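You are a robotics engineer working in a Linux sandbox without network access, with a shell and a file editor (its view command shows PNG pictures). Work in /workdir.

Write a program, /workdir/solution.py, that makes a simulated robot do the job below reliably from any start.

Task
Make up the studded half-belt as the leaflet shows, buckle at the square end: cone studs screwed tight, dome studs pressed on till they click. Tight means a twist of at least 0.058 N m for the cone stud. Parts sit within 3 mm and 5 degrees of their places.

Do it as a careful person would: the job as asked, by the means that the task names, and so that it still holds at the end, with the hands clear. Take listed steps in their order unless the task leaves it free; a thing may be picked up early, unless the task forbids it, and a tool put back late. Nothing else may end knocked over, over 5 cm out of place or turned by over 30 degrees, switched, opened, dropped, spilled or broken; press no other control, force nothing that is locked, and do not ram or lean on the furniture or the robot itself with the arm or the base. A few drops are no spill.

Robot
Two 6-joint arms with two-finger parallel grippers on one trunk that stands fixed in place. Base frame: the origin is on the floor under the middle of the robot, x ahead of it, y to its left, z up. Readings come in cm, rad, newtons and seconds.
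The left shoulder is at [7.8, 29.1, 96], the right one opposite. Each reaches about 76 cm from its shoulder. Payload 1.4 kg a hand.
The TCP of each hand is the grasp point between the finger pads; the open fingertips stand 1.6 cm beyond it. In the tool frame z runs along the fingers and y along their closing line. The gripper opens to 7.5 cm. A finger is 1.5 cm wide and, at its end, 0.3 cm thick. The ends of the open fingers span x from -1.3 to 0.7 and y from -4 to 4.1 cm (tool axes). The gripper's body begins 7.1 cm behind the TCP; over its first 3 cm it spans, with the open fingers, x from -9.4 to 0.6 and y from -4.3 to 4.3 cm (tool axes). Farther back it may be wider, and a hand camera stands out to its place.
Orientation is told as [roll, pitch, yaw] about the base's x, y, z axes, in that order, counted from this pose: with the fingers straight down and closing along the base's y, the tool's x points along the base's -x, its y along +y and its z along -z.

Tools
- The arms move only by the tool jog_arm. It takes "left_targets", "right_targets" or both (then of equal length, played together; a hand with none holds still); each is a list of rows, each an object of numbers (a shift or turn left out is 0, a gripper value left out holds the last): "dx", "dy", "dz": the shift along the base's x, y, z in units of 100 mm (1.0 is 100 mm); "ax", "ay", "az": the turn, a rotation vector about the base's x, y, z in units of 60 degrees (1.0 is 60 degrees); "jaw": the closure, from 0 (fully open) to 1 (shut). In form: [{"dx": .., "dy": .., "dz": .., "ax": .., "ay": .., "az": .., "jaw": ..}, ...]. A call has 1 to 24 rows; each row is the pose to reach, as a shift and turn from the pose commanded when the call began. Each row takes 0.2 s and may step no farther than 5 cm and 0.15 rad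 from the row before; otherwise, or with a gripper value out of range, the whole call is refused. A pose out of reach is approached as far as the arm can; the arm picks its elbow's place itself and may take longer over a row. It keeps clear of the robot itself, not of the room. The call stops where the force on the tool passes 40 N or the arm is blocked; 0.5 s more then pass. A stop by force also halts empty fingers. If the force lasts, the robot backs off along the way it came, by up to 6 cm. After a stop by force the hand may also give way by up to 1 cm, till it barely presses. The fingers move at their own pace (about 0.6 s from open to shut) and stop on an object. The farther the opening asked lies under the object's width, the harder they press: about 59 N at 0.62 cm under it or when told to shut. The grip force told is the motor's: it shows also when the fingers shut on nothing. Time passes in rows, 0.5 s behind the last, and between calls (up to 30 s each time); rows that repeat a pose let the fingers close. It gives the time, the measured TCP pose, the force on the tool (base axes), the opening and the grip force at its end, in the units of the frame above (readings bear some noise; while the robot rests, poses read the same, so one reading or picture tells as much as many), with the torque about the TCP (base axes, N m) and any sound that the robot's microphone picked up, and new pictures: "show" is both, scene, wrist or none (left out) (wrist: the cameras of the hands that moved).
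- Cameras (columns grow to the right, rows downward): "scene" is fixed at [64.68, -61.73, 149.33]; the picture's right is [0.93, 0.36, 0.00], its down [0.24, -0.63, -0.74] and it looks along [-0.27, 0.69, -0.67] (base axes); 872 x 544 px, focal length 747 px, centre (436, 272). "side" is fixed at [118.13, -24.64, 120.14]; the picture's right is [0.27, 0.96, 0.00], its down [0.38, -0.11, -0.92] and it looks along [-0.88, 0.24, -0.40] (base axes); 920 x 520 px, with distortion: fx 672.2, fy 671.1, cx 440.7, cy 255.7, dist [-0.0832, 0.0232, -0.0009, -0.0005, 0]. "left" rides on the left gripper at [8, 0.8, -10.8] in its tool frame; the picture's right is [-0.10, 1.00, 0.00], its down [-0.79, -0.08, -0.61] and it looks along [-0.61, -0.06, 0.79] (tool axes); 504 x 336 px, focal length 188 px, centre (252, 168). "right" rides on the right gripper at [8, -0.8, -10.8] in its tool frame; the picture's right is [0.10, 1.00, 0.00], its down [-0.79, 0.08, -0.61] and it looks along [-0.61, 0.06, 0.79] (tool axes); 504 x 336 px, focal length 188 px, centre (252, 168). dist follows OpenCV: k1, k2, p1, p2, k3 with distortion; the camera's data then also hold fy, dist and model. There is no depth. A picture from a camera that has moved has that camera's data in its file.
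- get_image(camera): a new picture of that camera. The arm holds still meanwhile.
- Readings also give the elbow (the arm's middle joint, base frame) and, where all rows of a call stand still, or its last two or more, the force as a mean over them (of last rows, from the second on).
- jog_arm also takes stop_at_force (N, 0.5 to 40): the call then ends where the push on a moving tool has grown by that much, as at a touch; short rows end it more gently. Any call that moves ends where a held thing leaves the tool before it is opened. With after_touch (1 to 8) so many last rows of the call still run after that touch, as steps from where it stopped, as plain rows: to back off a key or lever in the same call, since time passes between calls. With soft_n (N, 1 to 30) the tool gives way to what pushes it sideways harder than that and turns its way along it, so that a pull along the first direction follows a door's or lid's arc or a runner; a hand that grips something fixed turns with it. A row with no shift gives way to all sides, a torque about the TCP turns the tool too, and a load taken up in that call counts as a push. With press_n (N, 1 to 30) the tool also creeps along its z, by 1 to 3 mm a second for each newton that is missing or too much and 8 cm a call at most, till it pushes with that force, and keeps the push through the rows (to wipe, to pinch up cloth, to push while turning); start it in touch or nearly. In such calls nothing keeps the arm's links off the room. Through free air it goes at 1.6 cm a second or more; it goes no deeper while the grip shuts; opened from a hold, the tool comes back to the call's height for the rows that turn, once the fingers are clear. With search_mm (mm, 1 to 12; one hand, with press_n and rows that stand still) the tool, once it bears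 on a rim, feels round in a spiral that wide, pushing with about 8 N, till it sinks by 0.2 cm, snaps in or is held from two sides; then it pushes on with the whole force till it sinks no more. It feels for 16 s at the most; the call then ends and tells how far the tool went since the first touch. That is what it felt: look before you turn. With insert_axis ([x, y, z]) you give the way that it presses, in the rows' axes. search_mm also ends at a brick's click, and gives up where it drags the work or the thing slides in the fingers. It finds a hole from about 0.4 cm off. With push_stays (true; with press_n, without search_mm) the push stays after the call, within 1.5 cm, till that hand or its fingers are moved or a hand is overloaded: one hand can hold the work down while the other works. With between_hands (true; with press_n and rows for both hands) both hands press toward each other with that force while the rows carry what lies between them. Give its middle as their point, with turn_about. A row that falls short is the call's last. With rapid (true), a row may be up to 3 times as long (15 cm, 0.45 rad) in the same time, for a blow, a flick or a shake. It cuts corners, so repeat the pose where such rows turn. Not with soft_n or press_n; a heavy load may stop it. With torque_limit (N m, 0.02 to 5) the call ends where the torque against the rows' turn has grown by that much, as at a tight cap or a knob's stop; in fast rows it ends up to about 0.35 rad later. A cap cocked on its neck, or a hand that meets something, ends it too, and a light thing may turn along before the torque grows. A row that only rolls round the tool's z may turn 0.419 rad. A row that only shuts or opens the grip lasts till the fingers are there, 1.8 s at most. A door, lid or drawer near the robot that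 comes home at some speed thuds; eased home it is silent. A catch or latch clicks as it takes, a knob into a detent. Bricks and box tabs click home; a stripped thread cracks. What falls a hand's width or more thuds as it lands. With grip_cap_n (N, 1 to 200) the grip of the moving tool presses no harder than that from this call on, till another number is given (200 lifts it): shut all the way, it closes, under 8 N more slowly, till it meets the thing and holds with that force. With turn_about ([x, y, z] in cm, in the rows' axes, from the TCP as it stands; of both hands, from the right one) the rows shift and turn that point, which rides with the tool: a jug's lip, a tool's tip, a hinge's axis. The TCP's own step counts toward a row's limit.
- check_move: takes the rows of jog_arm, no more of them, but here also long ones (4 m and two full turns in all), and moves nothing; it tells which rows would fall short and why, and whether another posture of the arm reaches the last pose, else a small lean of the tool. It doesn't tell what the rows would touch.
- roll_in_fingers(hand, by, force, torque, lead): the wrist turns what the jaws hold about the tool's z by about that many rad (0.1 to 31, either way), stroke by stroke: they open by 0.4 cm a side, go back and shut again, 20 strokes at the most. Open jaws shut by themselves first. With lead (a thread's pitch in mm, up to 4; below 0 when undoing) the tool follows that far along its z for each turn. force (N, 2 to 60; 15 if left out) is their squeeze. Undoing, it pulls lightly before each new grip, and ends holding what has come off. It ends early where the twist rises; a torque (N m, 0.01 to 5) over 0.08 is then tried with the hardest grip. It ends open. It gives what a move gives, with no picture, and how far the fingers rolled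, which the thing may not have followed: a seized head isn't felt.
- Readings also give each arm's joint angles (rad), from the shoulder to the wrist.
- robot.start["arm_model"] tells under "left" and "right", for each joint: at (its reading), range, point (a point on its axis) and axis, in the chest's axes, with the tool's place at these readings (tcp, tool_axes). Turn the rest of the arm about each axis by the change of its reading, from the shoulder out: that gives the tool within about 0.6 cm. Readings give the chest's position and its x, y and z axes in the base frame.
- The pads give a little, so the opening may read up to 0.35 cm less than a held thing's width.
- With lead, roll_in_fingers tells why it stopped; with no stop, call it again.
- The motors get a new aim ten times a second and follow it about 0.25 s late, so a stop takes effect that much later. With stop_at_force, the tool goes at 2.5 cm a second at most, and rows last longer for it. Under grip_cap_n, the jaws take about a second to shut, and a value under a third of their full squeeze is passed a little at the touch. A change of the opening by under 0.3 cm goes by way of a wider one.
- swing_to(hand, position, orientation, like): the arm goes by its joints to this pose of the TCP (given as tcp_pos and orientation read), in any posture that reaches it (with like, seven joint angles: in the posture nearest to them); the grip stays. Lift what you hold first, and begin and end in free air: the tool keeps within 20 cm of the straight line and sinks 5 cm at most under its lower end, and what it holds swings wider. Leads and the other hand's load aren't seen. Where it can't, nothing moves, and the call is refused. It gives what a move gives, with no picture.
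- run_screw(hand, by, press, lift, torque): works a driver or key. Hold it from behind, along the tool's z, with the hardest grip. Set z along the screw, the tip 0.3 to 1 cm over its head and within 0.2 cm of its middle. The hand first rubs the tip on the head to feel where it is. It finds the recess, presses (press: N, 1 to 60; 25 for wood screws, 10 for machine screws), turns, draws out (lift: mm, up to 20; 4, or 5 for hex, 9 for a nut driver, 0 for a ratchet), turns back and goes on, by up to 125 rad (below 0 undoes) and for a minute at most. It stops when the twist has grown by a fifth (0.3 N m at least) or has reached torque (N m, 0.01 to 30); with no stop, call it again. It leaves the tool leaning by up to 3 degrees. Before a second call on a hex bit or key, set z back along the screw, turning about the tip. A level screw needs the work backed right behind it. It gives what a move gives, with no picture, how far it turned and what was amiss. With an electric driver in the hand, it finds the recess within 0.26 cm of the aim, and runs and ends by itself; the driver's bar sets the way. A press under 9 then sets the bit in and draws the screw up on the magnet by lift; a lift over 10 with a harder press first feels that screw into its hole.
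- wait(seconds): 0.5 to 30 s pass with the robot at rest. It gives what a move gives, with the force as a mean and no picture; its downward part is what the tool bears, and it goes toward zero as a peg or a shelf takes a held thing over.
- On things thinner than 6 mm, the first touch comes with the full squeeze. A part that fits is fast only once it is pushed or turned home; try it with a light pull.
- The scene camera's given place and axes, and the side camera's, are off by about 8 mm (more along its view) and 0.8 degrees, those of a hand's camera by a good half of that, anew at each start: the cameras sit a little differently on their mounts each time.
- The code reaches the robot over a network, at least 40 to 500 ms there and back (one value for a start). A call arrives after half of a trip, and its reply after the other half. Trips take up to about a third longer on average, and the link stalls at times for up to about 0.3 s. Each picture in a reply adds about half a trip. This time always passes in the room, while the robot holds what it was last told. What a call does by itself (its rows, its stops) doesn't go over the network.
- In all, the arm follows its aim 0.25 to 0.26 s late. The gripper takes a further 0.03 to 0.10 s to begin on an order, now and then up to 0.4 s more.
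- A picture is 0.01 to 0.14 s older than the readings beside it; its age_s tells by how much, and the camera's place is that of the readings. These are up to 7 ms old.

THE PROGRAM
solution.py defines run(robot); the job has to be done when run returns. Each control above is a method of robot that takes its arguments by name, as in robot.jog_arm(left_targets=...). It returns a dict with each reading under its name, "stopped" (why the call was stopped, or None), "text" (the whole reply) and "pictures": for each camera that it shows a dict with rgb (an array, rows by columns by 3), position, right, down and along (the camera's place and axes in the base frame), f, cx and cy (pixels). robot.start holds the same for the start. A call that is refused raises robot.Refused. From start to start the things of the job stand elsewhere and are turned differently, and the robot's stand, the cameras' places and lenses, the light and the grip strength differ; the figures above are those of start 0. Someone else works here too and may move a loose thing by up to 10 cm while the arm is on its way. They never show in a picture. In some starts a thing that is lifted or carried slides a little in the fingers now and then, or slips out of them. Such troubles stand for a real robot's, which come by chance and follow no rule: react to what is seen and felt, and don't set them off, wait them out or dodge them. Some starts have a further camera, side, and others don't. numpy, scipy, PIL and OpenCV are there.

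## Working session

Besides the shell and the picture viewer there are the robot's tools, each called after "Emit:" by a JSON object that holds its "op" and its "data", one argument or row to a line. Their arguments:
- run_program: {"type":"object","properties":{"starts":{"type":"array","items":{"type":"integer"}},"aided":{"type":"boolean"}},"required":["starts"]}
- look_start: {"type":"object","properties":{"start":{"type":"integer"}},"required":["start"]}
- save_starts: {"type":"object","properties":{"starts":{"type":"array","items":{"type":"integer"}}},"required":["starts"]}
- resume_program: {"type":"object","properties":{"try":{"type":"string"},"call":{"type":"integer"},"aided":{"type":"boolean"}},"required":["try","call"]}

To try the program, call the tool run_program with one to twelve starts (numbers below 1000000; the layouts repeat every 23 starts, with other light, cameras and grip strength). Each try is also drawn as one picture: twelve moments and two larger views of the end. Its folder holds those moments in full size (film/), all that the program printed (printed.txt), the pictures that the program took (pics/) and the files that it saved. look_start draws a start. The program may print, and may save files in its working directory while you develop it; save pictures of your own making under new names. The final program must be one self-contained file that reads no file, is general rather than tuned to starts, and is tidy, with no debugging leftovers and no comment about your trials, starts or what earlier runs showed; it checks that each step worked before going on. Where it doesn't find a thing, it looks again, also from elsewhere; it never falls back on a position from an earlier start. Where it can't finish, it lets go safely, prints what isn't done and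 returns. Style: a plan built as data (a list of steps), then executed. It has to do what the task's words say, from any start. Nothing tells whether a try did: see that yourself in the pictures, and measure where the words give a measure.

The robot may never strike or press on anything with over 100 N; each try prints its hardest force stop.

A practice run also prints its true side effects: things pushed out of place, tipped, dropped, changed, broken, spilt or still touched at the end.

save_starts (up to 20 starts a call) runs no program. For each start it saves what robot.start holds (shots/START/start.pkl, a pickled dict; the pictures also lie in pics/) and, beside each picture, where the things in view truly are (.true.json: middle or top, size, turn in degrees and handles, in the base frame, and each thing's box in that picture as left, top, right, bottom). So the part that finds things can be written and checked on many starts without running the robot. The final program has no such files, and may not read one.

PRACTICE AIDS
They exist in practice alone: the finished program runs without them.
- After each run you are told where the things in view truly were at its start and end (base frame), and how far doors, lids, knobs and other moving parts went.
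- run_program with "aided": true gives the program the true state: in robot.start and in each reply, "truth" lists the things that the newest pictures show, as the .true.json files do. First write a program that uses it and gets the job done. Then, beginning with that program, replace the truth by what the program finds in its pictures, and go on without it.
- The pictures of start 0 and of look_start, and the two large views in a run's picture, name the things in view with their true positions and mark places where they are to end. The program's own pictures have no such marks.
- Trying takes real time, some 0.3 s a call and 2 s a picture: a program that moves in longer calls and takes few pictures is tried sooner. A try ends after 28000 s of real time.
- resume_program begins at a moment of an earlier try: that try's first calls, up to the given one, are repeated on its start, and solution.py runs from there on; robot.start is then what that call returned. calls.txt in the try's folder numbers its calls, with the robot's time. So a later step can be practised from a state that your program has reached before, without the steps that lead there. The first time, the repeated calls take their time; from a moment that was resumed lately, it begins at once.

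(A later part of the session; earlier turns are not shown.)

```bash
cd /workdir/src && wc -l *.py && cat geom.py shapes.py
```

```text
  212 arm.py
    9 build.py
  165 cell.py
   26 dbg.py
  120 geom.py
  147 grasp.py
   75 harness.py
   71 job.py
   20 mont.py
   12 off.py
  179 shapes.py
  197 skills.py
  147 survey.py
   18 t1.py
   24 t2.py
   14 t3.py
   15 t4.py
   11 t5.py
   12 t6.py
  247 vis.py
    8 x1.py
   18 x2.py
   21 x3.py
   34 xlib.py
    2 xw.py
 1804 total
import contextlib
import functools
import itertools
import re
from collections import namedtuple

import cv2
import numpy as np
from scipy.spatial import ConvexHull
from scipy.spatial.transform import Rotation

# ---------------------------------------------------------------- poses

DEG = np.pi / 180
UP = np.array([0.0, 0.0, 1.0])
DOWN = np.diag([-1.0, 1.0, -1.0])


def rot(vector):
    return Rotation.from_rotvec(np.asarray(vector, float)).as_matrix()


def rotvec(R):
    return Rotation.from_matrix(R).as_rotvec()


def norm(v):
    return np.linalg.norm(v, axis=-1)


def bearing(v):
    return np.arctan2(v[1], v[0])


def tool_axes(yaw, pitch=0.0, roll=0.0):
    """Axes of a hand whose wrist leans toward its camera by pitch and whose closing line slopes by roll."""
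    return Rotation.from_euler("ZXY", [yaw, roll, -pitch]).as_matrix() @ DOWN


class Pose:
    """A place and axes, with the poses that ride along when it moves."""

    def __init__(self, p=(0, 0, 0), R=np.eye(3)):
        self.p, self.R, self.riders = np.array(p, float), np.array(R, float), []

    def __matmul__(self, other):
        return Pose(self.at(other.p), self.R @ other.R)

    def inverse(self):
        return Pose(-self.p @ self.R, self.R.T)

    def at(self, local):
        return np.asarray(local, float) @ self.R.T + self.p

    def local(self, point):
        return (np.asarray(point, float) - self.p) @ self.R

    def shifted(self, shift=0.0):
        return Pose(self.p + shift, self.R)

    def turned(self, vector, about):
        return Pose(about + rot(vector) @ (self.p - about), rot(vector) @ self.R)

    @property
    def yaw(self):
        return bearing(self.R[:, 0])

    @property
    def tilt(self):
        return np.arccos(np.clip(self.R[2, 2], -1, 1))

    def family(self):
        return [self] + [member for rider in self.riders for member in rider.family()]

    def move_to(self, pose):
        change = pose @ self.inverse()
        change.R = rot(rotvec(change.R))
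        for member in self.family():
            member.p, member.R = change.at(member.p), change.R @ member.R


# ---------------------------------------------------------------- arm geometry

UPPER_ARM, FOREARM, FOREARM_BEND = 26.4, np.hypot(24.5, 6.0), np.arctan2(6.0, 24.5)
SHOULDER_OFFSET, WRIST_LINK, WRIST_TO_TCP = 2.0, 7.4, np.array([4.4, 0.0, 16.63])
JOINT_RANGE = np.array([[-2.58, 3.01], [-1.535, 2.059], [0.035, 3.054], [-1.535, 1.535], [0.035, 3.106], [-2.059, 2.059]])


def arm_root(side):
    return np.array([6.0, 30.0 * side, 96.0])


def inverse_kinematics(side, pose):
    """Joint angles for a tool pose in the base frame, and how many cm of reach are to spare."""
    wrist = pose.p - pose.R @ WRIST_TO_TCP - arm_root(side)
    azimuth = bearing(wrist)
    lean, sway, twist = Rotation.from_matrix(rot(-azimuth * UP) @ pose.R @ DOWN).as_euler("YXZ") * [-1, 1, 1]
    out = norm(wrist[:2]) - SHOULDER_OFFSET - WRIST_LINK * np.sin(lean)
    high = wrist[2] + WRIST_LINK * np.cos(lean)
    span = np.hypot(out, high)
    bend = np.arccos(np.clip((span ** 2 - UPPER_ARM ** 2 - FOREARM ** 2) / (2 * UPPER_ARM * FOREARM), -1, 1))
    shoulder = np.arctan2(out, high) - np.arctan2(FOREARM * np.sin(bend), UPPER_ARM + FOREARM * np.cos(bend))
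    elbow = bend + FOREARM_BEND
    q = [-azimuth * side, shoulder, elbow, np.pi - lean - shoulder - elbow, np.pi / 2 + sway * side, twist * side]
    return np.array(q), UPPER_ARM + FOREARM - span


def forward_kinematics(side, q):
    """Tool pose in the base frame, and a point on each joint's axis with its direction."""
    plane = rot(-q[0] * side * UP)
    slope = q[1] + q[2] - FOREARM_BEND
    link = plane @ rot([0, q[1] + q[2] + q[3] - np.pi, 0])
    flange = link @ rot([(q[4] - np.pi / 2) * side, 0, 0])
    points = np.cumsum([arm_root(side), plane[:, 0] * SHOULDER_OFFSET,
                        plane @ [np.sin(q[1]), 0, np.cos(q[1])] * UPPER_ARM,
                        plane @ [np.sin(slope), 0, np.cos(slope)] * FOREARM,
                        -link[:, 2] * WRIST_LINK, np.zeros(3)], 0)
    axes = np.array([-side * UP, plane[:, 1], plane[:, 1], plane[:, 1], link[:, 0] * side, flange[:, 2] * side])
    R = flange @ rot(q[5] * side * UP) @ DOWN
    return Pose(points[5] + R @ WRIST_TO_TCP, R), points, axes
from geom import *

# ---------------------------------------------------------------- what the things look like (cm)

POSTS = (-11.2, -7.0, -3.4, 0.0, 3.4, 7.0, 11.2)
POST_TOPS = (2.81, 2.51, 2.27, 2.27, 2.27, 2.51, 2.81)
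POST_RADII = (0.238, 0.238, 0.172, 0.172, 0.172, 0.238, 0.238)
MAT_TOP, BACKING_TOP, FILLER_TOP, FACE_TOP, WASHER_TOP, REST_TOP = 0.37, 0.78, 1.38, 1.73, 2.02, 1.17

# Colours as log(red / green), log(green / blue) and 0.4 log(green), counted from the mat's grey
GREY, BLACK, BENCH, WOOD = (0.0, 0.0, 0.0), (0.0, 0.0, -0.35), (-0.39, 0.03, 0.15), (0.22, 0.3, 0.21)
TAN, WINE, CREAM, SLATE = (0.33, 0.42, 0.24), (0.47, 0.08, 0.04), (0.08, 0.25, 0.39), (0.05, 0.06, 0.05)
STEEL, PEWTER = (0.0, 0.04, 0.26), (-0.08, 0.04, 0.15)
BRASS, POST_BRASS, GILT = (0.06, 0.8, 0.02), (0.5, 1.1, 0.0), (0.19, 0.75, 0.18)
USUAL_GREY = np.array([0.03, 0.03, 1.8])
OUTLINE, DARK_LINE, LIGHT_LINE, RIM = range(4)


def circle(radius, z, count):
    a = np.arange(count) * 2 * np.pi / count
    return np.c_[radius * np.cos(a), radius * np.sin(a), np.full(count, z)]


def rounded(x0, x1, half, z, r0=0.0, r1=0.0, arc=8):
    """Corners, anticlockwise, of a rectangle whose ends have the corner radii r0 and r1."""
    centres = [(x1 - r1, r1 - half, r1), (x1 - r1, half - r1, r1), (x0 + r0, half - r0, r0), (x0 + r0, r0 - half, r0)]
    return np.array([(x + r * np.cos(a), y + r * np.sin(a), z) for i, (x, y, r) in enumerate(centres)
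                     for a in np.linspace(i - 1, i, arc if r else 1) * np.pi / 2])


def trace(corners, step, closed=True):
    """Evenly spaced points along a line of corners, and the stride that leads from each to the next."""
    corners = np.vstack([corners, corners[:1]]) if closed else np.asarray(corners)
    run = np.r_[0, np.cumsum(norm(np.diff(corners, axis=0)))]
    marks = np.arange(step / 2, run[-1] - step / 4, step)
    a, b = (np.stack([np.interp(marks + d * step, run, c) for c in corners.T], 1) for d in (-0.1, 0.1))
    return (a + b) / 2, (b - a) * 5


class Solid:
    """A convex piece of a thing."""

    def __init__(self, corners, colour, side_colour=None):
        self.corners, self.colour = np.array(corners, float), colour
        self.planes = np.unique(ConvexHull(self.corners).equations.round(5), axis=0)
        self.colours = np.where(np.abs(self.planes[:, 2:3]) > 0.5, colour, side_colour or colour)


class Shape:
    """The solids of a thing, and the edges and lines by which it is measured."""

    def __init__(self):
        self.solids, self.plates, self.lines, self.rounds = [], [], [], []

    def block(self, low, high):
        self.solids.append(Solid(list(itertools.product(*zip(low, high))), BLACK))
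        return self

    def plate(self, x0, x1, half, z0, z1, colour, r0=0.0, r1=0.0, shade=-0.3):
        self.plates.append((*trace(rounded(x0, x1, half, z1, r0, r1), 0.2), z1 - z0))
        corners = np.vstack([rounded(x0, x1, half, z, r0, r1, 4) for z in (z0, z1)])
        self.solids.append(Solid(corners, colour, (0.7 * colour[0], colour[1], shade)))
        return self

    def line(self, corners, kind, step=0.2, closed=True):
        self.lines.append((*trace(corners, step, closed), kind))
        return self

    def holes(self, places, radius, z):
        for x in places:
            self.line(circle(radius, z, 24) + [x, 0, 0], RIM, 0.12)
        return self

    def turned(self, profile, colour, x=0.0):
        self.rounds.append(np.vstack([circle(r, z, 36) for r, z in profile]) + [x, 0, 0])
        self.solids.append(Solid(np.vstack([circle(r, z, 12) for r, z in profile]) + [x, 0, 0], colour))
        return self

    def skin(self):
        """Points all over the shape, for keeping clear of it."""
        rims = [points[::2] - drop * UP for points, _, thick in self.plates for drop in (0, thick)]
        return np.vstack([solid.corners for solid in self.solids] + rims)

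    def wire(self, path):
        for a, b in zip(path, path[1:]):
            ends = [circle(0.22, z, 6) + [*end, 0] for end in (a, b) for z in (0.08, 0.52)]
            self.solids.append(Solid(np.vstack(ends), STEEL))
        return self


def belt_shape():
    shape = Shape().plate(-17.8, 16.8, 2.01, MAT_TOP, BACKING_TOP, TAN, 0.4, 2.0)
    shape.line(rounded(-17.44, 16.43, 1.65, BACKING_TOP, 0.0, 1.64), DARK_LINE)
    for x, top, r in zip(POSTS, POST_TOPS, POST_RADII):
        shape.turned([(r, BACKING_TOP), (r, top - 0.11), (r - 0.1, top)], STEEL if r > 0.2 else POST_BRASS, x)
    return shape


def tab_shape(wire):
    shape = Shape().plate(-3.63, 4.0, 1.81, 0, 0.6, WINE, 0.3, 0.3)
    return shape.line(rounded(-3.25, 3.65, 1.45, 0.6), LIGHT_LINE).holes((-2.1, 2.1), 0.283, 0.6).wire(wire)


def rest_shape(*bars):
    shape = Shape()
    shape.solids.append(Solid(list(itertools.product(bars, (-0.5, 0.5), (0, 0.5))), WOOD))
    for x in bars:
        shape.plate(x - 0.6, x + 0.6, 3.0, 0, REST_TOP, WOOD, shade=-0.1)
    return shape


def finger_shape(side):
    """A finger whose pad lies at y = 0. Each section gives z, the x of its back and front, and its thickness."""
    sections = [(1.6, -0.49, 0.66, 0.27), (-1.3, -2.8, 0.71, 0.77), (-3.8, -4.62, 0.76, 1.79), (-7.1, -7.2, 0.8, 2.75)]
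    shape = Shape()
    for pair in zip(sections, sections[1:]):
        shape.solids.append(Solid([(x, y * side, z) for z, back, front, thick in pair
                                   for x, y in ((back, 0), (back, 0.25), (front, 0), (front, thick))], BLACK))
        if pair[1] != sections[-1]:
            shape.rounds.append(shape.solids[-1].corners)
    return shape


WIRES = {"buckle tab": [(-3.6, -2.3), (-7.0, -2.35), (-7.45, -1.8), (-7.45, 0), (-3.8, 0), (-7.45, 0), (-7.45, 1.8),
                        (-7.0, 2.35), (-3.6, 2.3)],
         "ring tab": [(-4.0 - 2.4 * np.sin(a), 2.4 * np.cos(a)) for a in np.linspace(-0.2, np.pi + 0.2, 8)]}
ROUND = ("rosette washer", "cone stud", "dome stud")
SHAPES = {
    "mat": Shape().plate(-21.48, 21.48, 4.98, 0, MAT_TOP, GREY),
    "backing strap": belt_shape(),
    "buckle tab": tab_shape(WIRES["buckle tab"]),
    "ring tab": tab_shape(WIRES["ring tab"]),
    "filler strip": Shape().plate(-4.93, 4.93, 1.84, 0, 0.6, CREAM, 0.35, 0.35).holes(POSTS[2:5], 0.23, 0.6),
    "face strap": (Shape().plate(-12.6, 12.6, 2.0, 0, 0.35, SLATE, 0.8, 0.8)
                   .line(rounded(-12.24, 12.24, 1.65, 0.35, 0.45, 0.45), LIGHT_LINE)
                   .holes(POSTS[2:5], 0.23, 0.35).holes(POSTS[:2] + POSTS[5:], 0.287, 0.35)),
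    "rosette washer": Shape().turned([(1.21, 0), (1.21, 0.29)], GILT).holes((0,), 0.272, 0.29),
    "cone stud": Shape().turned([(0.675, 0), (0.675, 0.84), (0.11, 2.0)], PEWTER),
    "dome stud": Shape().turned([(0.765, 0)] + [(0.765 * np.cos(a), 0.63 + 0.585 * np.sin(a))
                                                for a in np.linspace(0, 1.4, 5)], BRASS),
    "tab rest": rest_shape(-3.75, 3.75),
    "filler rest": rest_shape(-2.45, 2.45),
    "face rest": rest_shape(-9.0, 9.0),
    "washer rest": Shape().plate(-4.99, 4.99, 0.79, 0, REST_TOP, WOOD, shade=-0.1),
    "first finger": finger_shape(-1),
    "second finger": finger_shape(1),
    "hand": (Shape().block((-9.4, -5.0, -11.0), (0.6, 5.0, -7.1)).block((-8.5, -4.0, -20.0), (0.0, 4.0, -11.0))
             .block((0.0, -2.2, -14.0), (9.0, 2.2, -11.3))),
    "camera": Shape().block((-1.2, -1.2, -2.5), (1.2, 1.2, -0.01)),
}


class Thing(Pose):
    """A thing in the room, with the covariance of its place and turn."""

    def __init__(self, kind, pose=Pose()):
        super().__init__(pose.p, pose.R)
        self.kind, self.shape = kind, SHAPES[kind]
        self.cov, self.match, self.shown = np.zeros((6, 6)), 0.0, 0

    @property
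    def corners(self):
        return self.at(np.vstack([solid.corners for solid in self.shape.solids]))

    def distance(self, points):
        """About how far each point is outside the thing."""
        points = self.local(points)
        return np.min([(points @ s.planes[:, :3].T + s.planes[:, 3]).max(-1) for s in self.shape.solids], 0)


def spread(shift, turn, axes=np.eye(3)):
    """Covariance of a pose from its spreads (cm, degrees) along the given axes."""
    root = np.kron(np.eye(2), axes) * np.r_[np.broadcast_to(shift, 3), np.broadcast_to(turn, 3) * DEG]
    return root @ root.T


def flat(shift, turn, thing):
    """The covariance of a thing that can only slide and turn on what it stands on."""
    return spread((shift, shift, 0), (0, 0, 0 if thing.kind in ROUND else turn))
```

```bash
cd /workdir/src && cat vis.py survey.py
```

```text
from shapes import *

# ---------------------------------------------------------------- measuring poses in pictures


def sample(image, uv, mode=cv2.INTER_LINEAR):
    grid = np.clip(uv, -1e4, 1e4).reshape(len(uv), -1, 2).astype(np.float32)
    return cv2.remap(image, grid, None, mode, borderMode=cv2.BORDER_REPLICATE).reshape(uv.shape[:-1] + image.shape[2:])


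class View(Pose):
    """A picture, the pose of its camera and the things that may show in it."""

    def __init__(self, picture, pose, things=()):
        super().__init__(pose.p, pose.R)
        self.things = list(things)
        self.f, self.centre = picture["f"], np.array([picture["cx"], picture["cy"]]) - 0.5
        self.rgb = np.asarray(picture["rgb"], np.float32)
        red, green, blue = cv2.split(np.log(cv2.GaussianBlur(self.rgb, (0, 0), 0.6) + 6))
        self.colour = cv2.merge([red - green, green - blue, 0.4 * green])
        glare = np.clip((green - 5.25) / 0.15, 0, 1) * np.clip(3 - np.abs(red - green - 0.07) / 0.05, 0, 1)
        self.gilded = self.colour + glare[..., None] * ((USUAL_GREY + GILT).astype(np.float32) - self.colour)
        self.size = np.array(self.rgb.shape[1::-1])
        self.hidden = np.zeros(self.rgb.shape[:2], np.uint8)

    def project(self, points):
        c = self.local(points)
        return c[..., :2] / np.maximum(c[..., 2:], 0.01) * self.f + self.centre

    def rays(self, uv):
        xy = (np.asarray(uv, float) - self.centre) / self.f
        return np.concatenate([xy, np.ones_like(xy[..., :1])], -1) @ self.R.T

    def shows(self, uv):
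        ij = np.clip(np.rint(uv), 0, self.size - 1).astype(int)
        return ((uv > 3) & (uv < self.size - 4)).all(-1) & (self.hidden[ij[..., 1], ij[..., 0]] == 0)

    def flow(self, points):
        """Pixels that each point moves for each cm that it moves in the room (n x 2 x 3)."""
        c = self.local(points)[:, :, None]
        return (self.R.T[:2] - c[:, :2] / c[:, 2:] * self.R[:, 2]) * self.f / c[:, 2:]

    def cast(self, uv):
        """Depth, colour and number of the first thing on the ray through each pixel."""
        depth, colour, owner = np.full(len(uv), np.inf), np.tile(BENCH, (len(uv), 1)), np.full(len(uv), -1)
        rays, (u, v) = self.rays(uv), uv.T.copy()
        for number, thing in enumerate(self.things):
            eye = thing.local(self.p)
            for solid in thing.shape.solids:
                box = self.project(thing.at(solid.corners))
                (u0, v0), (u1, v1) = box.min(0), box.max(0)
                rows = np.flatnonzero((u > u0) & (u < u1) & (v > v0) & (v < v1))
                if len(rows):
                    rate = solid.planes[:, :3] @ (rays[rows] @ thing.R).T + 1e-12
                    meet = -(solid.planes[:, :3] @ eye + solid.planes[:, 3])[:, None] / rate
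                    entry = np.where(rate < 0, meet, -np.inf)
                    near = entry.max(0)
                    hit = (near < np.where(rate > 0, meet, np.inf).min(0)) & (near > 0) & (near < depth[rows])
                    rows = rows[hit]
                    depth[rows], colour[rows], owner[rows] = near[hit], solid.colours[entry[:, hit].argmax(0)], number
        return depth, colour, owner


def edge_points(view, thing):
    """Rows of point, stride and kind along a thing's edges as the view sees them, in the thing's own frame."""
    eye, runs = thing.local(view.p), list(thing.shape.lines)
    for points, strides, thick in thing.shape.plates:
        facing = np.cross(strides, eye - points)[:, 2] < 0
        runs += [(points, strides, OUTLINE), (points[facing] - thick * UP, strides[facing], OUTLINE)]
    for points in thing.shape.rounds:
        uv = view.project(thing.at(points))
        if np.abs(uv - view.centre).max() < view.size[0]:
            hull = cv2.convexHull(uv.astype(np.float32), clockwise=True, returnPoints=False)[:, 0]
            runs.append((*trace(points[hull], 0.1), OUTLINE))
    return np.vstack([np.zeros((0, 7))] + [np.c_[p, s, np.full(len(p), kind)] for p, s, kind in runs])


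class Edges:
    """The points on the edges of some things that a view should show."""

    def __init__(self, view, things, spacing=2.0):
        rows = [edge_points(view, thing) for thing in things]
        self.view = view
        self.owner = np.concatenate([np.full(len(r), view.things.index(t)) for r, t in zip(rows, things)])
        self.own, self.kind = np.vstack(rows)[:, :3], np.vstack(rows)[:, 6]
        self.uv = view.project(self.points())
        stride = view.project(np.vstack([t.at(r[:, :3] + 0.1 * r[:, 3:6]) for r, t in zip(rows, things)])) - self.uv
        self.stride = 10 * norm(stride) + 1e-9
        self.normal = 10 * np.c_[-stride[:, 1], stride[:, 0]] / self.stride[:, None]
        self.keep(view.shows(self.uv) & (np.arange(len(self.uv)) * 0.618 % 1 < self.stride / spacing))
        offsets = np.array([-2.4, -1.0, 1.0, 2.4])[:, None, None]
        depth, colour, owner = (a.reshape(4, len(self.uv), *a.shape[1:])
                                for a in view.cast((self.uv + offsets * self.normal).reshape(-1, 2)))
        self.contrast = (0.4 * (colour[0] - colour[3]) + 0.6 * (colour[1] - colour[2]))
        self.clean = (norm(colour[0] - colour[1]) < 0.01) & (norm(colour[2] - colour[3]) < 0.01)
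        in_front = (depth[2] > 0.95 * view.local(self.points())[:, 2]) | (owner[2] == self.owner)
        outline = in_front & (norm(colour[1] - colour[2]) > 0.15) & (norm(self.contrast) > 0.15)
        self.keep((owner[1] == self.owner) & np.where(self.kind == OUTLINE, outline, (owner == self.owner).all(0)))

    def keep(self, rows):
        vars(self).update({name: value[rows] for name, value in vars(self).items() if name != "view"})

    def colours(self, uv):
        """The picture's colours at pixels near each point (... x n x 2); on a washer, glare counts as its gilding."""
        gilt = np.array([thing.kind == "rosette washer" for thing in self.view.things])[self.owner]
        colours = sample(self.view.colour, uv)
        if gilt.any():
            colours[:, gilt] = sample(self.view.gilded, uv[:, gilt])
        return colours

    def points(self):
        points = self.own.copy()
        for number in np.unique(self.owner):
            points[self.owner == number] = self.view.things[number].at(self.own[self.owner == number])
        return points

    def flow(self, unknowns):
        """Pixels that each point moves for a unit step of each unknown (n x 2 x unknowns)."""
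        points, parts = self.points(), []
        flow = self.view.flow(points)
        for unknown in unknowns:
            family = unknown.pose.family()
            moves = np.array([(t in family) - (self.view in family) for t in self.view.things])[self.owner]
            part, rows = np.zeros((len(points), 2, len(unknown.x))), moves != 0
            lever = np.cross((points[rows] - unknown.pose.p)[:, None], flow[rows])
            part[rows] = np.concatenate([flow[rows], lever], 2) @ unknown.basis * moves[rows, None, None]
            parts.append(part)
        return np.concatenate(parts, 2)

    def search(self, reach):
        """Finds, within reach pixels across each edge, the picture's edge that looks most like it."""
        self.found, self.weight = self.uv, np.zeros(len(self.uv))
        if not len(self.uv):
            return self
        steps, kind = np.arange(-reach - 2, reach + 2.1, 0.5), self.kind[:, None]
        width = np.select([self.kind == OUTLINE, self.kind == RIM], [0.9, 0.4], np.clip(self.stride, 1, 6))
        along = np.c_[self.normal[:, 1], -self.normal[:, 0]] * width[:, None]
        across = self.uv[:, None] + steps[:, None] * self.normal[:, None]
        rgb = sum(sample(self.view.rgb, across + a * along[:, None], cv2.INTER_CUBIC) for a in np.linspace(-1, 1, 5)) / 5
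        grey, slope = rgb.mean(2), rgb[:, 4:-2] - rgb[:, 2:-4] + 0.5 * (rgb[:, 5:-1] - rgb[:, 1:-5])
        ridge = grey[:, 3:-3] - (grey[:, :-6] + grey[:, 6:]) / 2
        strength = np.select([kind == DARK_LINE, kind == LIGHT_LINE, kind == RIM],
                             [-2 * ridge, ridge, slope.mean(2)], norm(slope) / np.sqrt(3))
        colour = self.colours(across.swapaxes(0, 1)).swapaxes(0, 1)
        change = colour[:, :-6] - colour[:, 6:]
        agreed = (change * self.contrast[:, None]).sum(2) / (norm(self.contrast)[:, None] + 1e-9)
        alike = np.clip(2.5 * agreed / (norm(change) + 1e-9) - 0.5, 0, 1) * np.clip(
            4 * agreed / (norm(self.contrast)[:, None] + 0.1) - 0.5, 0, 1)
        a, b, c = strength[:, :-2], strength[:, 1:-1], strength[:, 2:]
        quality = (b >= a) * (b > c) * np.clip(b / 7 - 1, 0, 1) * np.where(kind == OUTLINE, alike, 1)[:, 1:-1]
        shift = steps[4:-4] + 0.25 * np.clip((c - a) / np.maximum(2 * b - a - c, 1e-6), -1, 1)
        best = np.arange(len(b)), np.argmax(quality * np.sqrt(np.abs(b)) * (1 - 0.5 * (steps[4:-4] / reach) ** 2), 1)
        self.found, self.weight = self.uv + shift[best][:, None] * self.normal, quality[best]
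        return self

    def miss(self):
        return ((self.found - self.view.project(self.points())) * self.normal).sum(1)


class Unknown:
    """A pose that a fit may change, within what its covariance allows."""

    def __init__(self, pose, cov):
        values, vectors = np.linalg.eigh(cov)
        self.pose = pose
        self.basis = vectors[:, values > 1e-10] * np.sqrt(values[values > 1e-10])
        self.x, self.cov = np.zeros(self.basis.shape[1]), cov

    def step(self, change):
        self.x = self.x + change
        shift, turn = (self.basis @ change).reshape(2, 3)
        self.pose.move_to(Pose(self.pose.p + shift, rot(turn) @ self.pose.R))


def align(views, things, unknown):
    """Brings one unknown pose to within a pixel or two, by a narrowing random search on colour contrasts."""
    if not things:
        return
    random, root = np.random.default_rng(0), 1.3 * np.eye(len(unknown.x))
    for level in range(5):
        sets = [e for e in (Edges(v, [t for t in things if t in v.things], 1.0) for v in views) if len(e.uv) > 5]
        for e in sets:
            e.keep((e.kind == OUTLINE) | (e.kind == RIM))
            J = np.einsum("ni,nik->nk", e.normal, e.flow([unknown])) @ root
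            worth = np.sqrt((J @ np.linalg.inv(J.T @ J + 10 * np.eye(len(root))) * J).sum(1) + 1e-9) ** 1.5
            e.keep(random.choice(len(J), min(3 * len(J), 400), p=worth / worth.sum()) if len(J) else [])
        sets = [(e, e.flow([unknown])) for e in sets if len(e.uv) > 5]
        widths = [norm(np.einsum("ni,nik->nk", e.normal, flow) @ root) for e, flow in sets]
        if not sets or np.percentile(np.concatenate(widths), 90) < 0.9:
            return
        probes = []
        for (e, flow), width in zip(sets, widths):
            offset = (1.2 + np.minimum(width, 25) * random.uniform(0, 1, (2, len(width)))) * [[-1], [1]]
            offset[:, e.kind == RIM] = [[-1.2], [1.5]]
            uv = e.uv + offset[..., None] * e.normal
            wanted = np.subtract(*e.view.cast(uv.reshape(-1, 2))[1].reshape(2, -1, 3))
            wanted[e.kind == RIM] = BLACK
            probes.append((e, uv, flow, wanted.astype(np.float32)))
        mean = 0.0
        for _ in range(3):
            tries = mean + random.standard_normal((300, len(root))) @ root.T
            score = -0.5 * norm(tries + unknown.x) ** 2
            for e, uv, flow, wanted in probes:
                moved = np.moveaxis(flow @ tries.T, 2, 0)
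                change = e.colours(uv[0] + moved) - e.colours(uv[1] + moved)
                size = np.maximum(norm(change), 0.7 * norm(wanted) + 0.05) * np.maximum(norm(wanted), 0.5)
                score += 150 * (np.einsum("tnc,nc->tn", change, wanted) / size).mean(1)
            best = tries[np.argsort(-score)[:24]]
            mean = best[:12].mean(0)
            root = np.linalg.cholesky(0.85 * np.cov(best.T).reshape(len(root), -1) + 0.15 * root @ root.T)
        unknown.step(mean)


def refine(views, things, unknowns, stages=((3.0, 1.0), (2.0, 0.5), (1.5, 0.35))):
    """Moves the unknown poses till the things' edges lie on the pictures'; notes how well each thing matches."""
    sizes = np.cumsum([0] + [len(u.x) for u in unknowns])
    for reach, width in stages:
        sets = [Edges(v, [t for t in things if t in v.things]).search(reach) for v in views]
        J = np.vstack([np.einsum("ni,nik->nk", e.normal, e.flow(unknowns)) for e in sets])
        trust = np.concatenate([e.weight * np.where(e.clean, 1, 0.3) for e in sets])
        for widen in (3, 2, 1, 1, 1):
            miss = np.concatenate([e.miss() for e in sets])
            weight = trust / (1 + (miss / (widen * width)) ** 2) ** 2 / (2 * width) ** 2
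            cov = np.linalg.inv(J.T @ (J * weight[:, None]) + np.eye(sizes[-1]))
            change = cov @ (J.T @ (weight * miss) - np.concatenate([u.x for u in unknowns]))
            for unknown, a, b in zip(unknowns, sizes, sizes[1:]):
                unknown.step(change[a:b])
                unknown.cov = unknown.basis @ cov[a:b, a:b] @ unknown.basis.T
    hits = [(e.weight > 0.3) & (np.abs(e.miss()) < 1.0) for e in sets]
    for thing in things:
        mine = np.concatenate([h[e.owner == e.view.things.index(thing)] for e, h in zip(sets, hits) if thing in e.view.things])
        thing.match, thing.shown = mine.sum() / max(len(mine), 10), len(mine)


def matching(things):
    """The share of some things' edge points that the last fit found in its pictures."""
    return sum(thing.match * thing.shown for thing in things) / max(sum(thing.shown for thing in things), 1)


def track(view, thing, cov, least=0.45):
    """Fits a thing near where it is thought to be; leaves it there if the picture does not bear the fit out."""
    before, unknown = thing.shifted(), Unknown(thing, cov)
    align([view], thing.family(), unknown)
    refine([view], thing.family(), [unknown])
    if matching(thing.family()) < least:
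        thing.move_to(before)
    return matching(thing.family()) >= least
from vis import *

# ---------------------------------------------------------------- finding things

SHEENS = {GILT: [(0.1, 0.5, 0.35), (0.26, 1.0, 0.07), (0.04, 0.15, 0.4)],
          BRASS: [(0.08, 1.1, -0.13), (0.05, 0.4, 0.2)], PEWTER: [(-0.11, 0.05, 0.0), (-0.02, 0.01, 0.33)]}
RESTS = {"buckle tab": ("tab rest", -1.64), "ring tab": ("tab rest", -1.16),
         "filler strip": ("filler rest", 0.0), "face strap": ("face rest", 0.0)}
KIT = {"buckle tab": 1, "ring tab": 1, "filler strip": 1, "face strap": 1, "rosette washer": 2, "dome stud": 3, "cone stud": 4}


def likeness(seen, colour, shadow=0.05):
    off = seen - colour
    off[..., 2] -= np.clip(off[..., 2], -shadow, 0)
    return np.exp(-0.5 * ((off / (0.1 + 0.2 * np.abs(colour))) ** 2).sum(-1))


def candidates(view, kind, foot, count):
    """Scored poses at a height where the picture has the colour and outline of such a thing, the likeliest first."""
    body, is_round = SHAPES[kind].solids[0], kind in ROUND
    top = body.corners[:, 2].max() * (0.5 if is_round else 1)
    cell = 0.25 if is_round else 0.5
    marks = np.arange(-42, 42, cell)
    grid = np.stack(np.meshgrid(marks, marks, [foot + top]), -1)[:, :, 0]
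    uv = view.project(grid)
    seen, shown = sample(view.colour, uv), view.shows(uv)
    expected = view.cast(uv.reshape(-1, 2))[1].reshape(seen.shape) if view.things else np.zeros_like(seen)
    on_mat = shown & (norm(expected) == 0)
    seen = seen - (np.median(seen[on_mat], 0) if view.things and on_mat.sum() > 200 else USUAL_GREY)
    explained = (likeness(seen, expected, 0.3) * shown).astype(np.float32)
    fit = np.max([likeness(seen, shade) for shade in [body.colour] + SHEENS.get(body.colour, [])], 0) * shown
    fit = (fit / (fit + explained + 0.1)).astype(np.float32)
    half, found = int((norm(body.corners[:, :2]).max() + 1.2) / cell), []
    for yaw in [0.0] if is_round else np.arange(0, np.pi, 2 / half):
        mask = np.zeros((2 * half + 1, 2 * half + 1), np.uint8)
        corners = (body.corners @ rot(yaw * UP).T)[:, :2] / cell + half
        cv2.fillConvexPoly(mask, cv2.convexHull(np.rint(corners * 16).astype(np.int32)), 1, shift=4)
        border = np.abs(cv2.distanceTransform(1 - mask, cv2.DIST_L2, 3) * cell - 0.7) < 0.4
        score = cv2.filter2D(fit, -1, mask / mask.sum()) * np.sqrt(np.abs(cv2.filter2D(explained, -1, border / border.sum())))
        for _ in range(count if is_round else 2):
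            i, j = np.unravel_index(score.argmax(), score.shape)
            found.append((score[i, j], Pose(grid[i, j] - top * UP, rot(yaw * UP))))
            cv2.circle(score, (int(j), int(i)), half - 2, 0, -1)
    poses = []
    for score, pose in sorted(found, key=lambda f: -f[0]):
        if score > 0.2 and all(norm(pose.p - other.p) > (1.2 if is_round else 3) for _, other in poses):
            poses.append((score, pose))
    return poses[:count]


def metal_shown(view, kind, pose):
    """The share of a tab's buckle or ring that shows as bright grey metal."""
    wire = trace(np.c_[WIRES[kind], np.full(len(WIRES[kind]), 0.4)], 0.3, closed=False)[0]
    leather = np.median(sample(view.colour, view.project(pose.at(circle(1.0, 0.6, 12)))), 0)
    seen = sample(view.colour, view.project(pose.at(wire)))
    return np.mean((norm(seen[:, :2] - USUAL_GREY[:2]) < 0.17) & (seen[:, 2] > leather[2] + 0.05))


def support(thing, others):
    """The height of the highest of some other things under a thing."""
    body = thing.at(thing.shape.solids[0].corners) * [1, 1, 0]
    under = np.vstack([body.mean(0) + share * (body - body.mean(0)) for share in np.linspace(0.1, 0.9, 7)])
    heights = np.arange(0.03, 3, 0.1)
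    points = under + heights[:, None, None] * UP
    return max([0.0] + [height + 0.05 for other in others + thing.riders if other is not thing and other.distance(thing.p) < 13
                        for height in heights[(other.distance(points) < 0).any(1)]])


def find(view, kind, feet, count=1):
    """Up to count things of a kind that the view shows besides those known, standing at one of some heights."""
    known, found = list(view.things), []
    ends = (0, np.pi) if kind in WIRES else (0,)
    for foot in feet:
        for (score, pose), end in itertools.product(candidates(view, kind, foot, count + 2), ends):
            thing = Thing(kind, pose.turned(end * UP, pose.p))
            if kind in RESTS and foot == REST_TOP and support(thing, known) == 0:
                thing.riders = [Thing(RESTS[kind][0], thing @ Pose([RESTS[kind][1], 0, -REST_TOP]))]
            view.things = known + thing.family()
            unknown = Unknown(thing, spread((0.2, 0.2, 0), 0) if kind in ROUND else spread((0.7, 0.7, 0), (0, 0, 6)))
            align([view], [thing], unknown)
            refine([view], [thing], [unknown])
            view.things, thing.cov = known, unknown.cov
            if kind in WIRES:
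                metal = {other: metal_shown(view, other, thing) for other in WIRES}
                score = metal[kind] if metal[kind] == max(0.5, *metal.values()) else 0
            if score and thing.match > 0.45:
                found.append((score + thing.match - min(abs(support(thing, known) - foot), 0.3), thing))
    things = []
    for _, thing in sorted(found, key=lambda f: -f[0]):
        if all(norm(thing.p - other.p) > 1.2 for other in things):
            things.append(thing)
    return things[:count]


def camera_pose(picture):
    u, _, vt = np.linalg.svd(np.c_[picture["right"], picture["down"], picture["along"]])
    return Pose(picture["position"], u @ vt)


def find_mat(picture):
    """The camera's pose in the work frame, which lies on the bench under the mat, with x toward the strap's round end."""
    for height in (74, 70, 78, 66, 82, 86):
        view, found = View(picture, camera_pose(picture).shifted([-50, 0, -height])), []
        for (_, pose), end in itertools.product(candidates(view, "backing strap", 0, 2), (0, np.pi)):
            pose = pose.turned(end * UP, pose.at([-0.5, 0, 0]))
            mat, strap = Thing("mat", pose), Thing("backing strap", pose)
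            view.things, mat.riders = [mat, strap], [strap]
            both = Unknown(mat, spread(0.5, (0.8, 0.8, 1.5)) + spread((0, 0, 3), 0, view.R))
            align([view], view.things, both)
            refine([view], view.things, [both])
            if min(mat.match, strap.match) > 0.55:
                found.append((mat.match + strap.match, mat.inverse() @ view))
        if found:
            return max(found, key=lambda f: f[0])[1]
    return None


def find_washers(view):
    """The two washers and the bar that they lie on."""
    known, best = list(view.things), (1.6, [])
    for (_, a), (_, b) in itertools.combinations(candidates(view, "rosette washer", REST_TOP, 5), 2):
        if 2.6 < norm(a.p - b.p) < 8:
            rest = Thing("washer rest", Pose((a.p + b.p) / 2 - REST_TOP * UP, rot(bearing(a.p - b.p) * UP)))
            group = [Thing("rosette washer", a), Thing("rosette washer", b), rest]
            view.things = known + group
            unknowns = [Unknown(t, spread((0.5, 0.5, 0), (0, 0, 4 * (t is rest)))) for t in group]
            for unknown in unknowns[::-1]:
                align([view], [unknown.pose], unknown)
            refine([view], group, unknowns)
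            best = max(best, (sum(t.match for t in group), group), key=lambda f: f[0])
    view.things = known
    return best[1]


def find_kit(view, astray):
    """Adds to the view the missing parts and the rests under them. Kinds that have gone astray may lie on anything."""
    for kind, count in KIT.items():
        missing, found = count - sum(thing.kind == kind for thing in view.things), []
        if missing == 2 and kind == "rosette washer" and all(thing.kind != "washer rest" for thing in view.things):
            found = find_washers(view)
        if missing and not found and (kind in astray or kind != "rosette washer"):
            feet = (0, MAT_TOP, BACKING_TOP, REST_TOP, FACE_TOP, 2.5) if kind in astray else [REST_TOP * (kind in RESTS)]
            found = find(view, kind, feet, missing)
        for thing in found:
            for member in thing.family():
                member.cov = flat(0.15, 1, member)
            view.things, thing.riders = view.things + thing.family(), []
```

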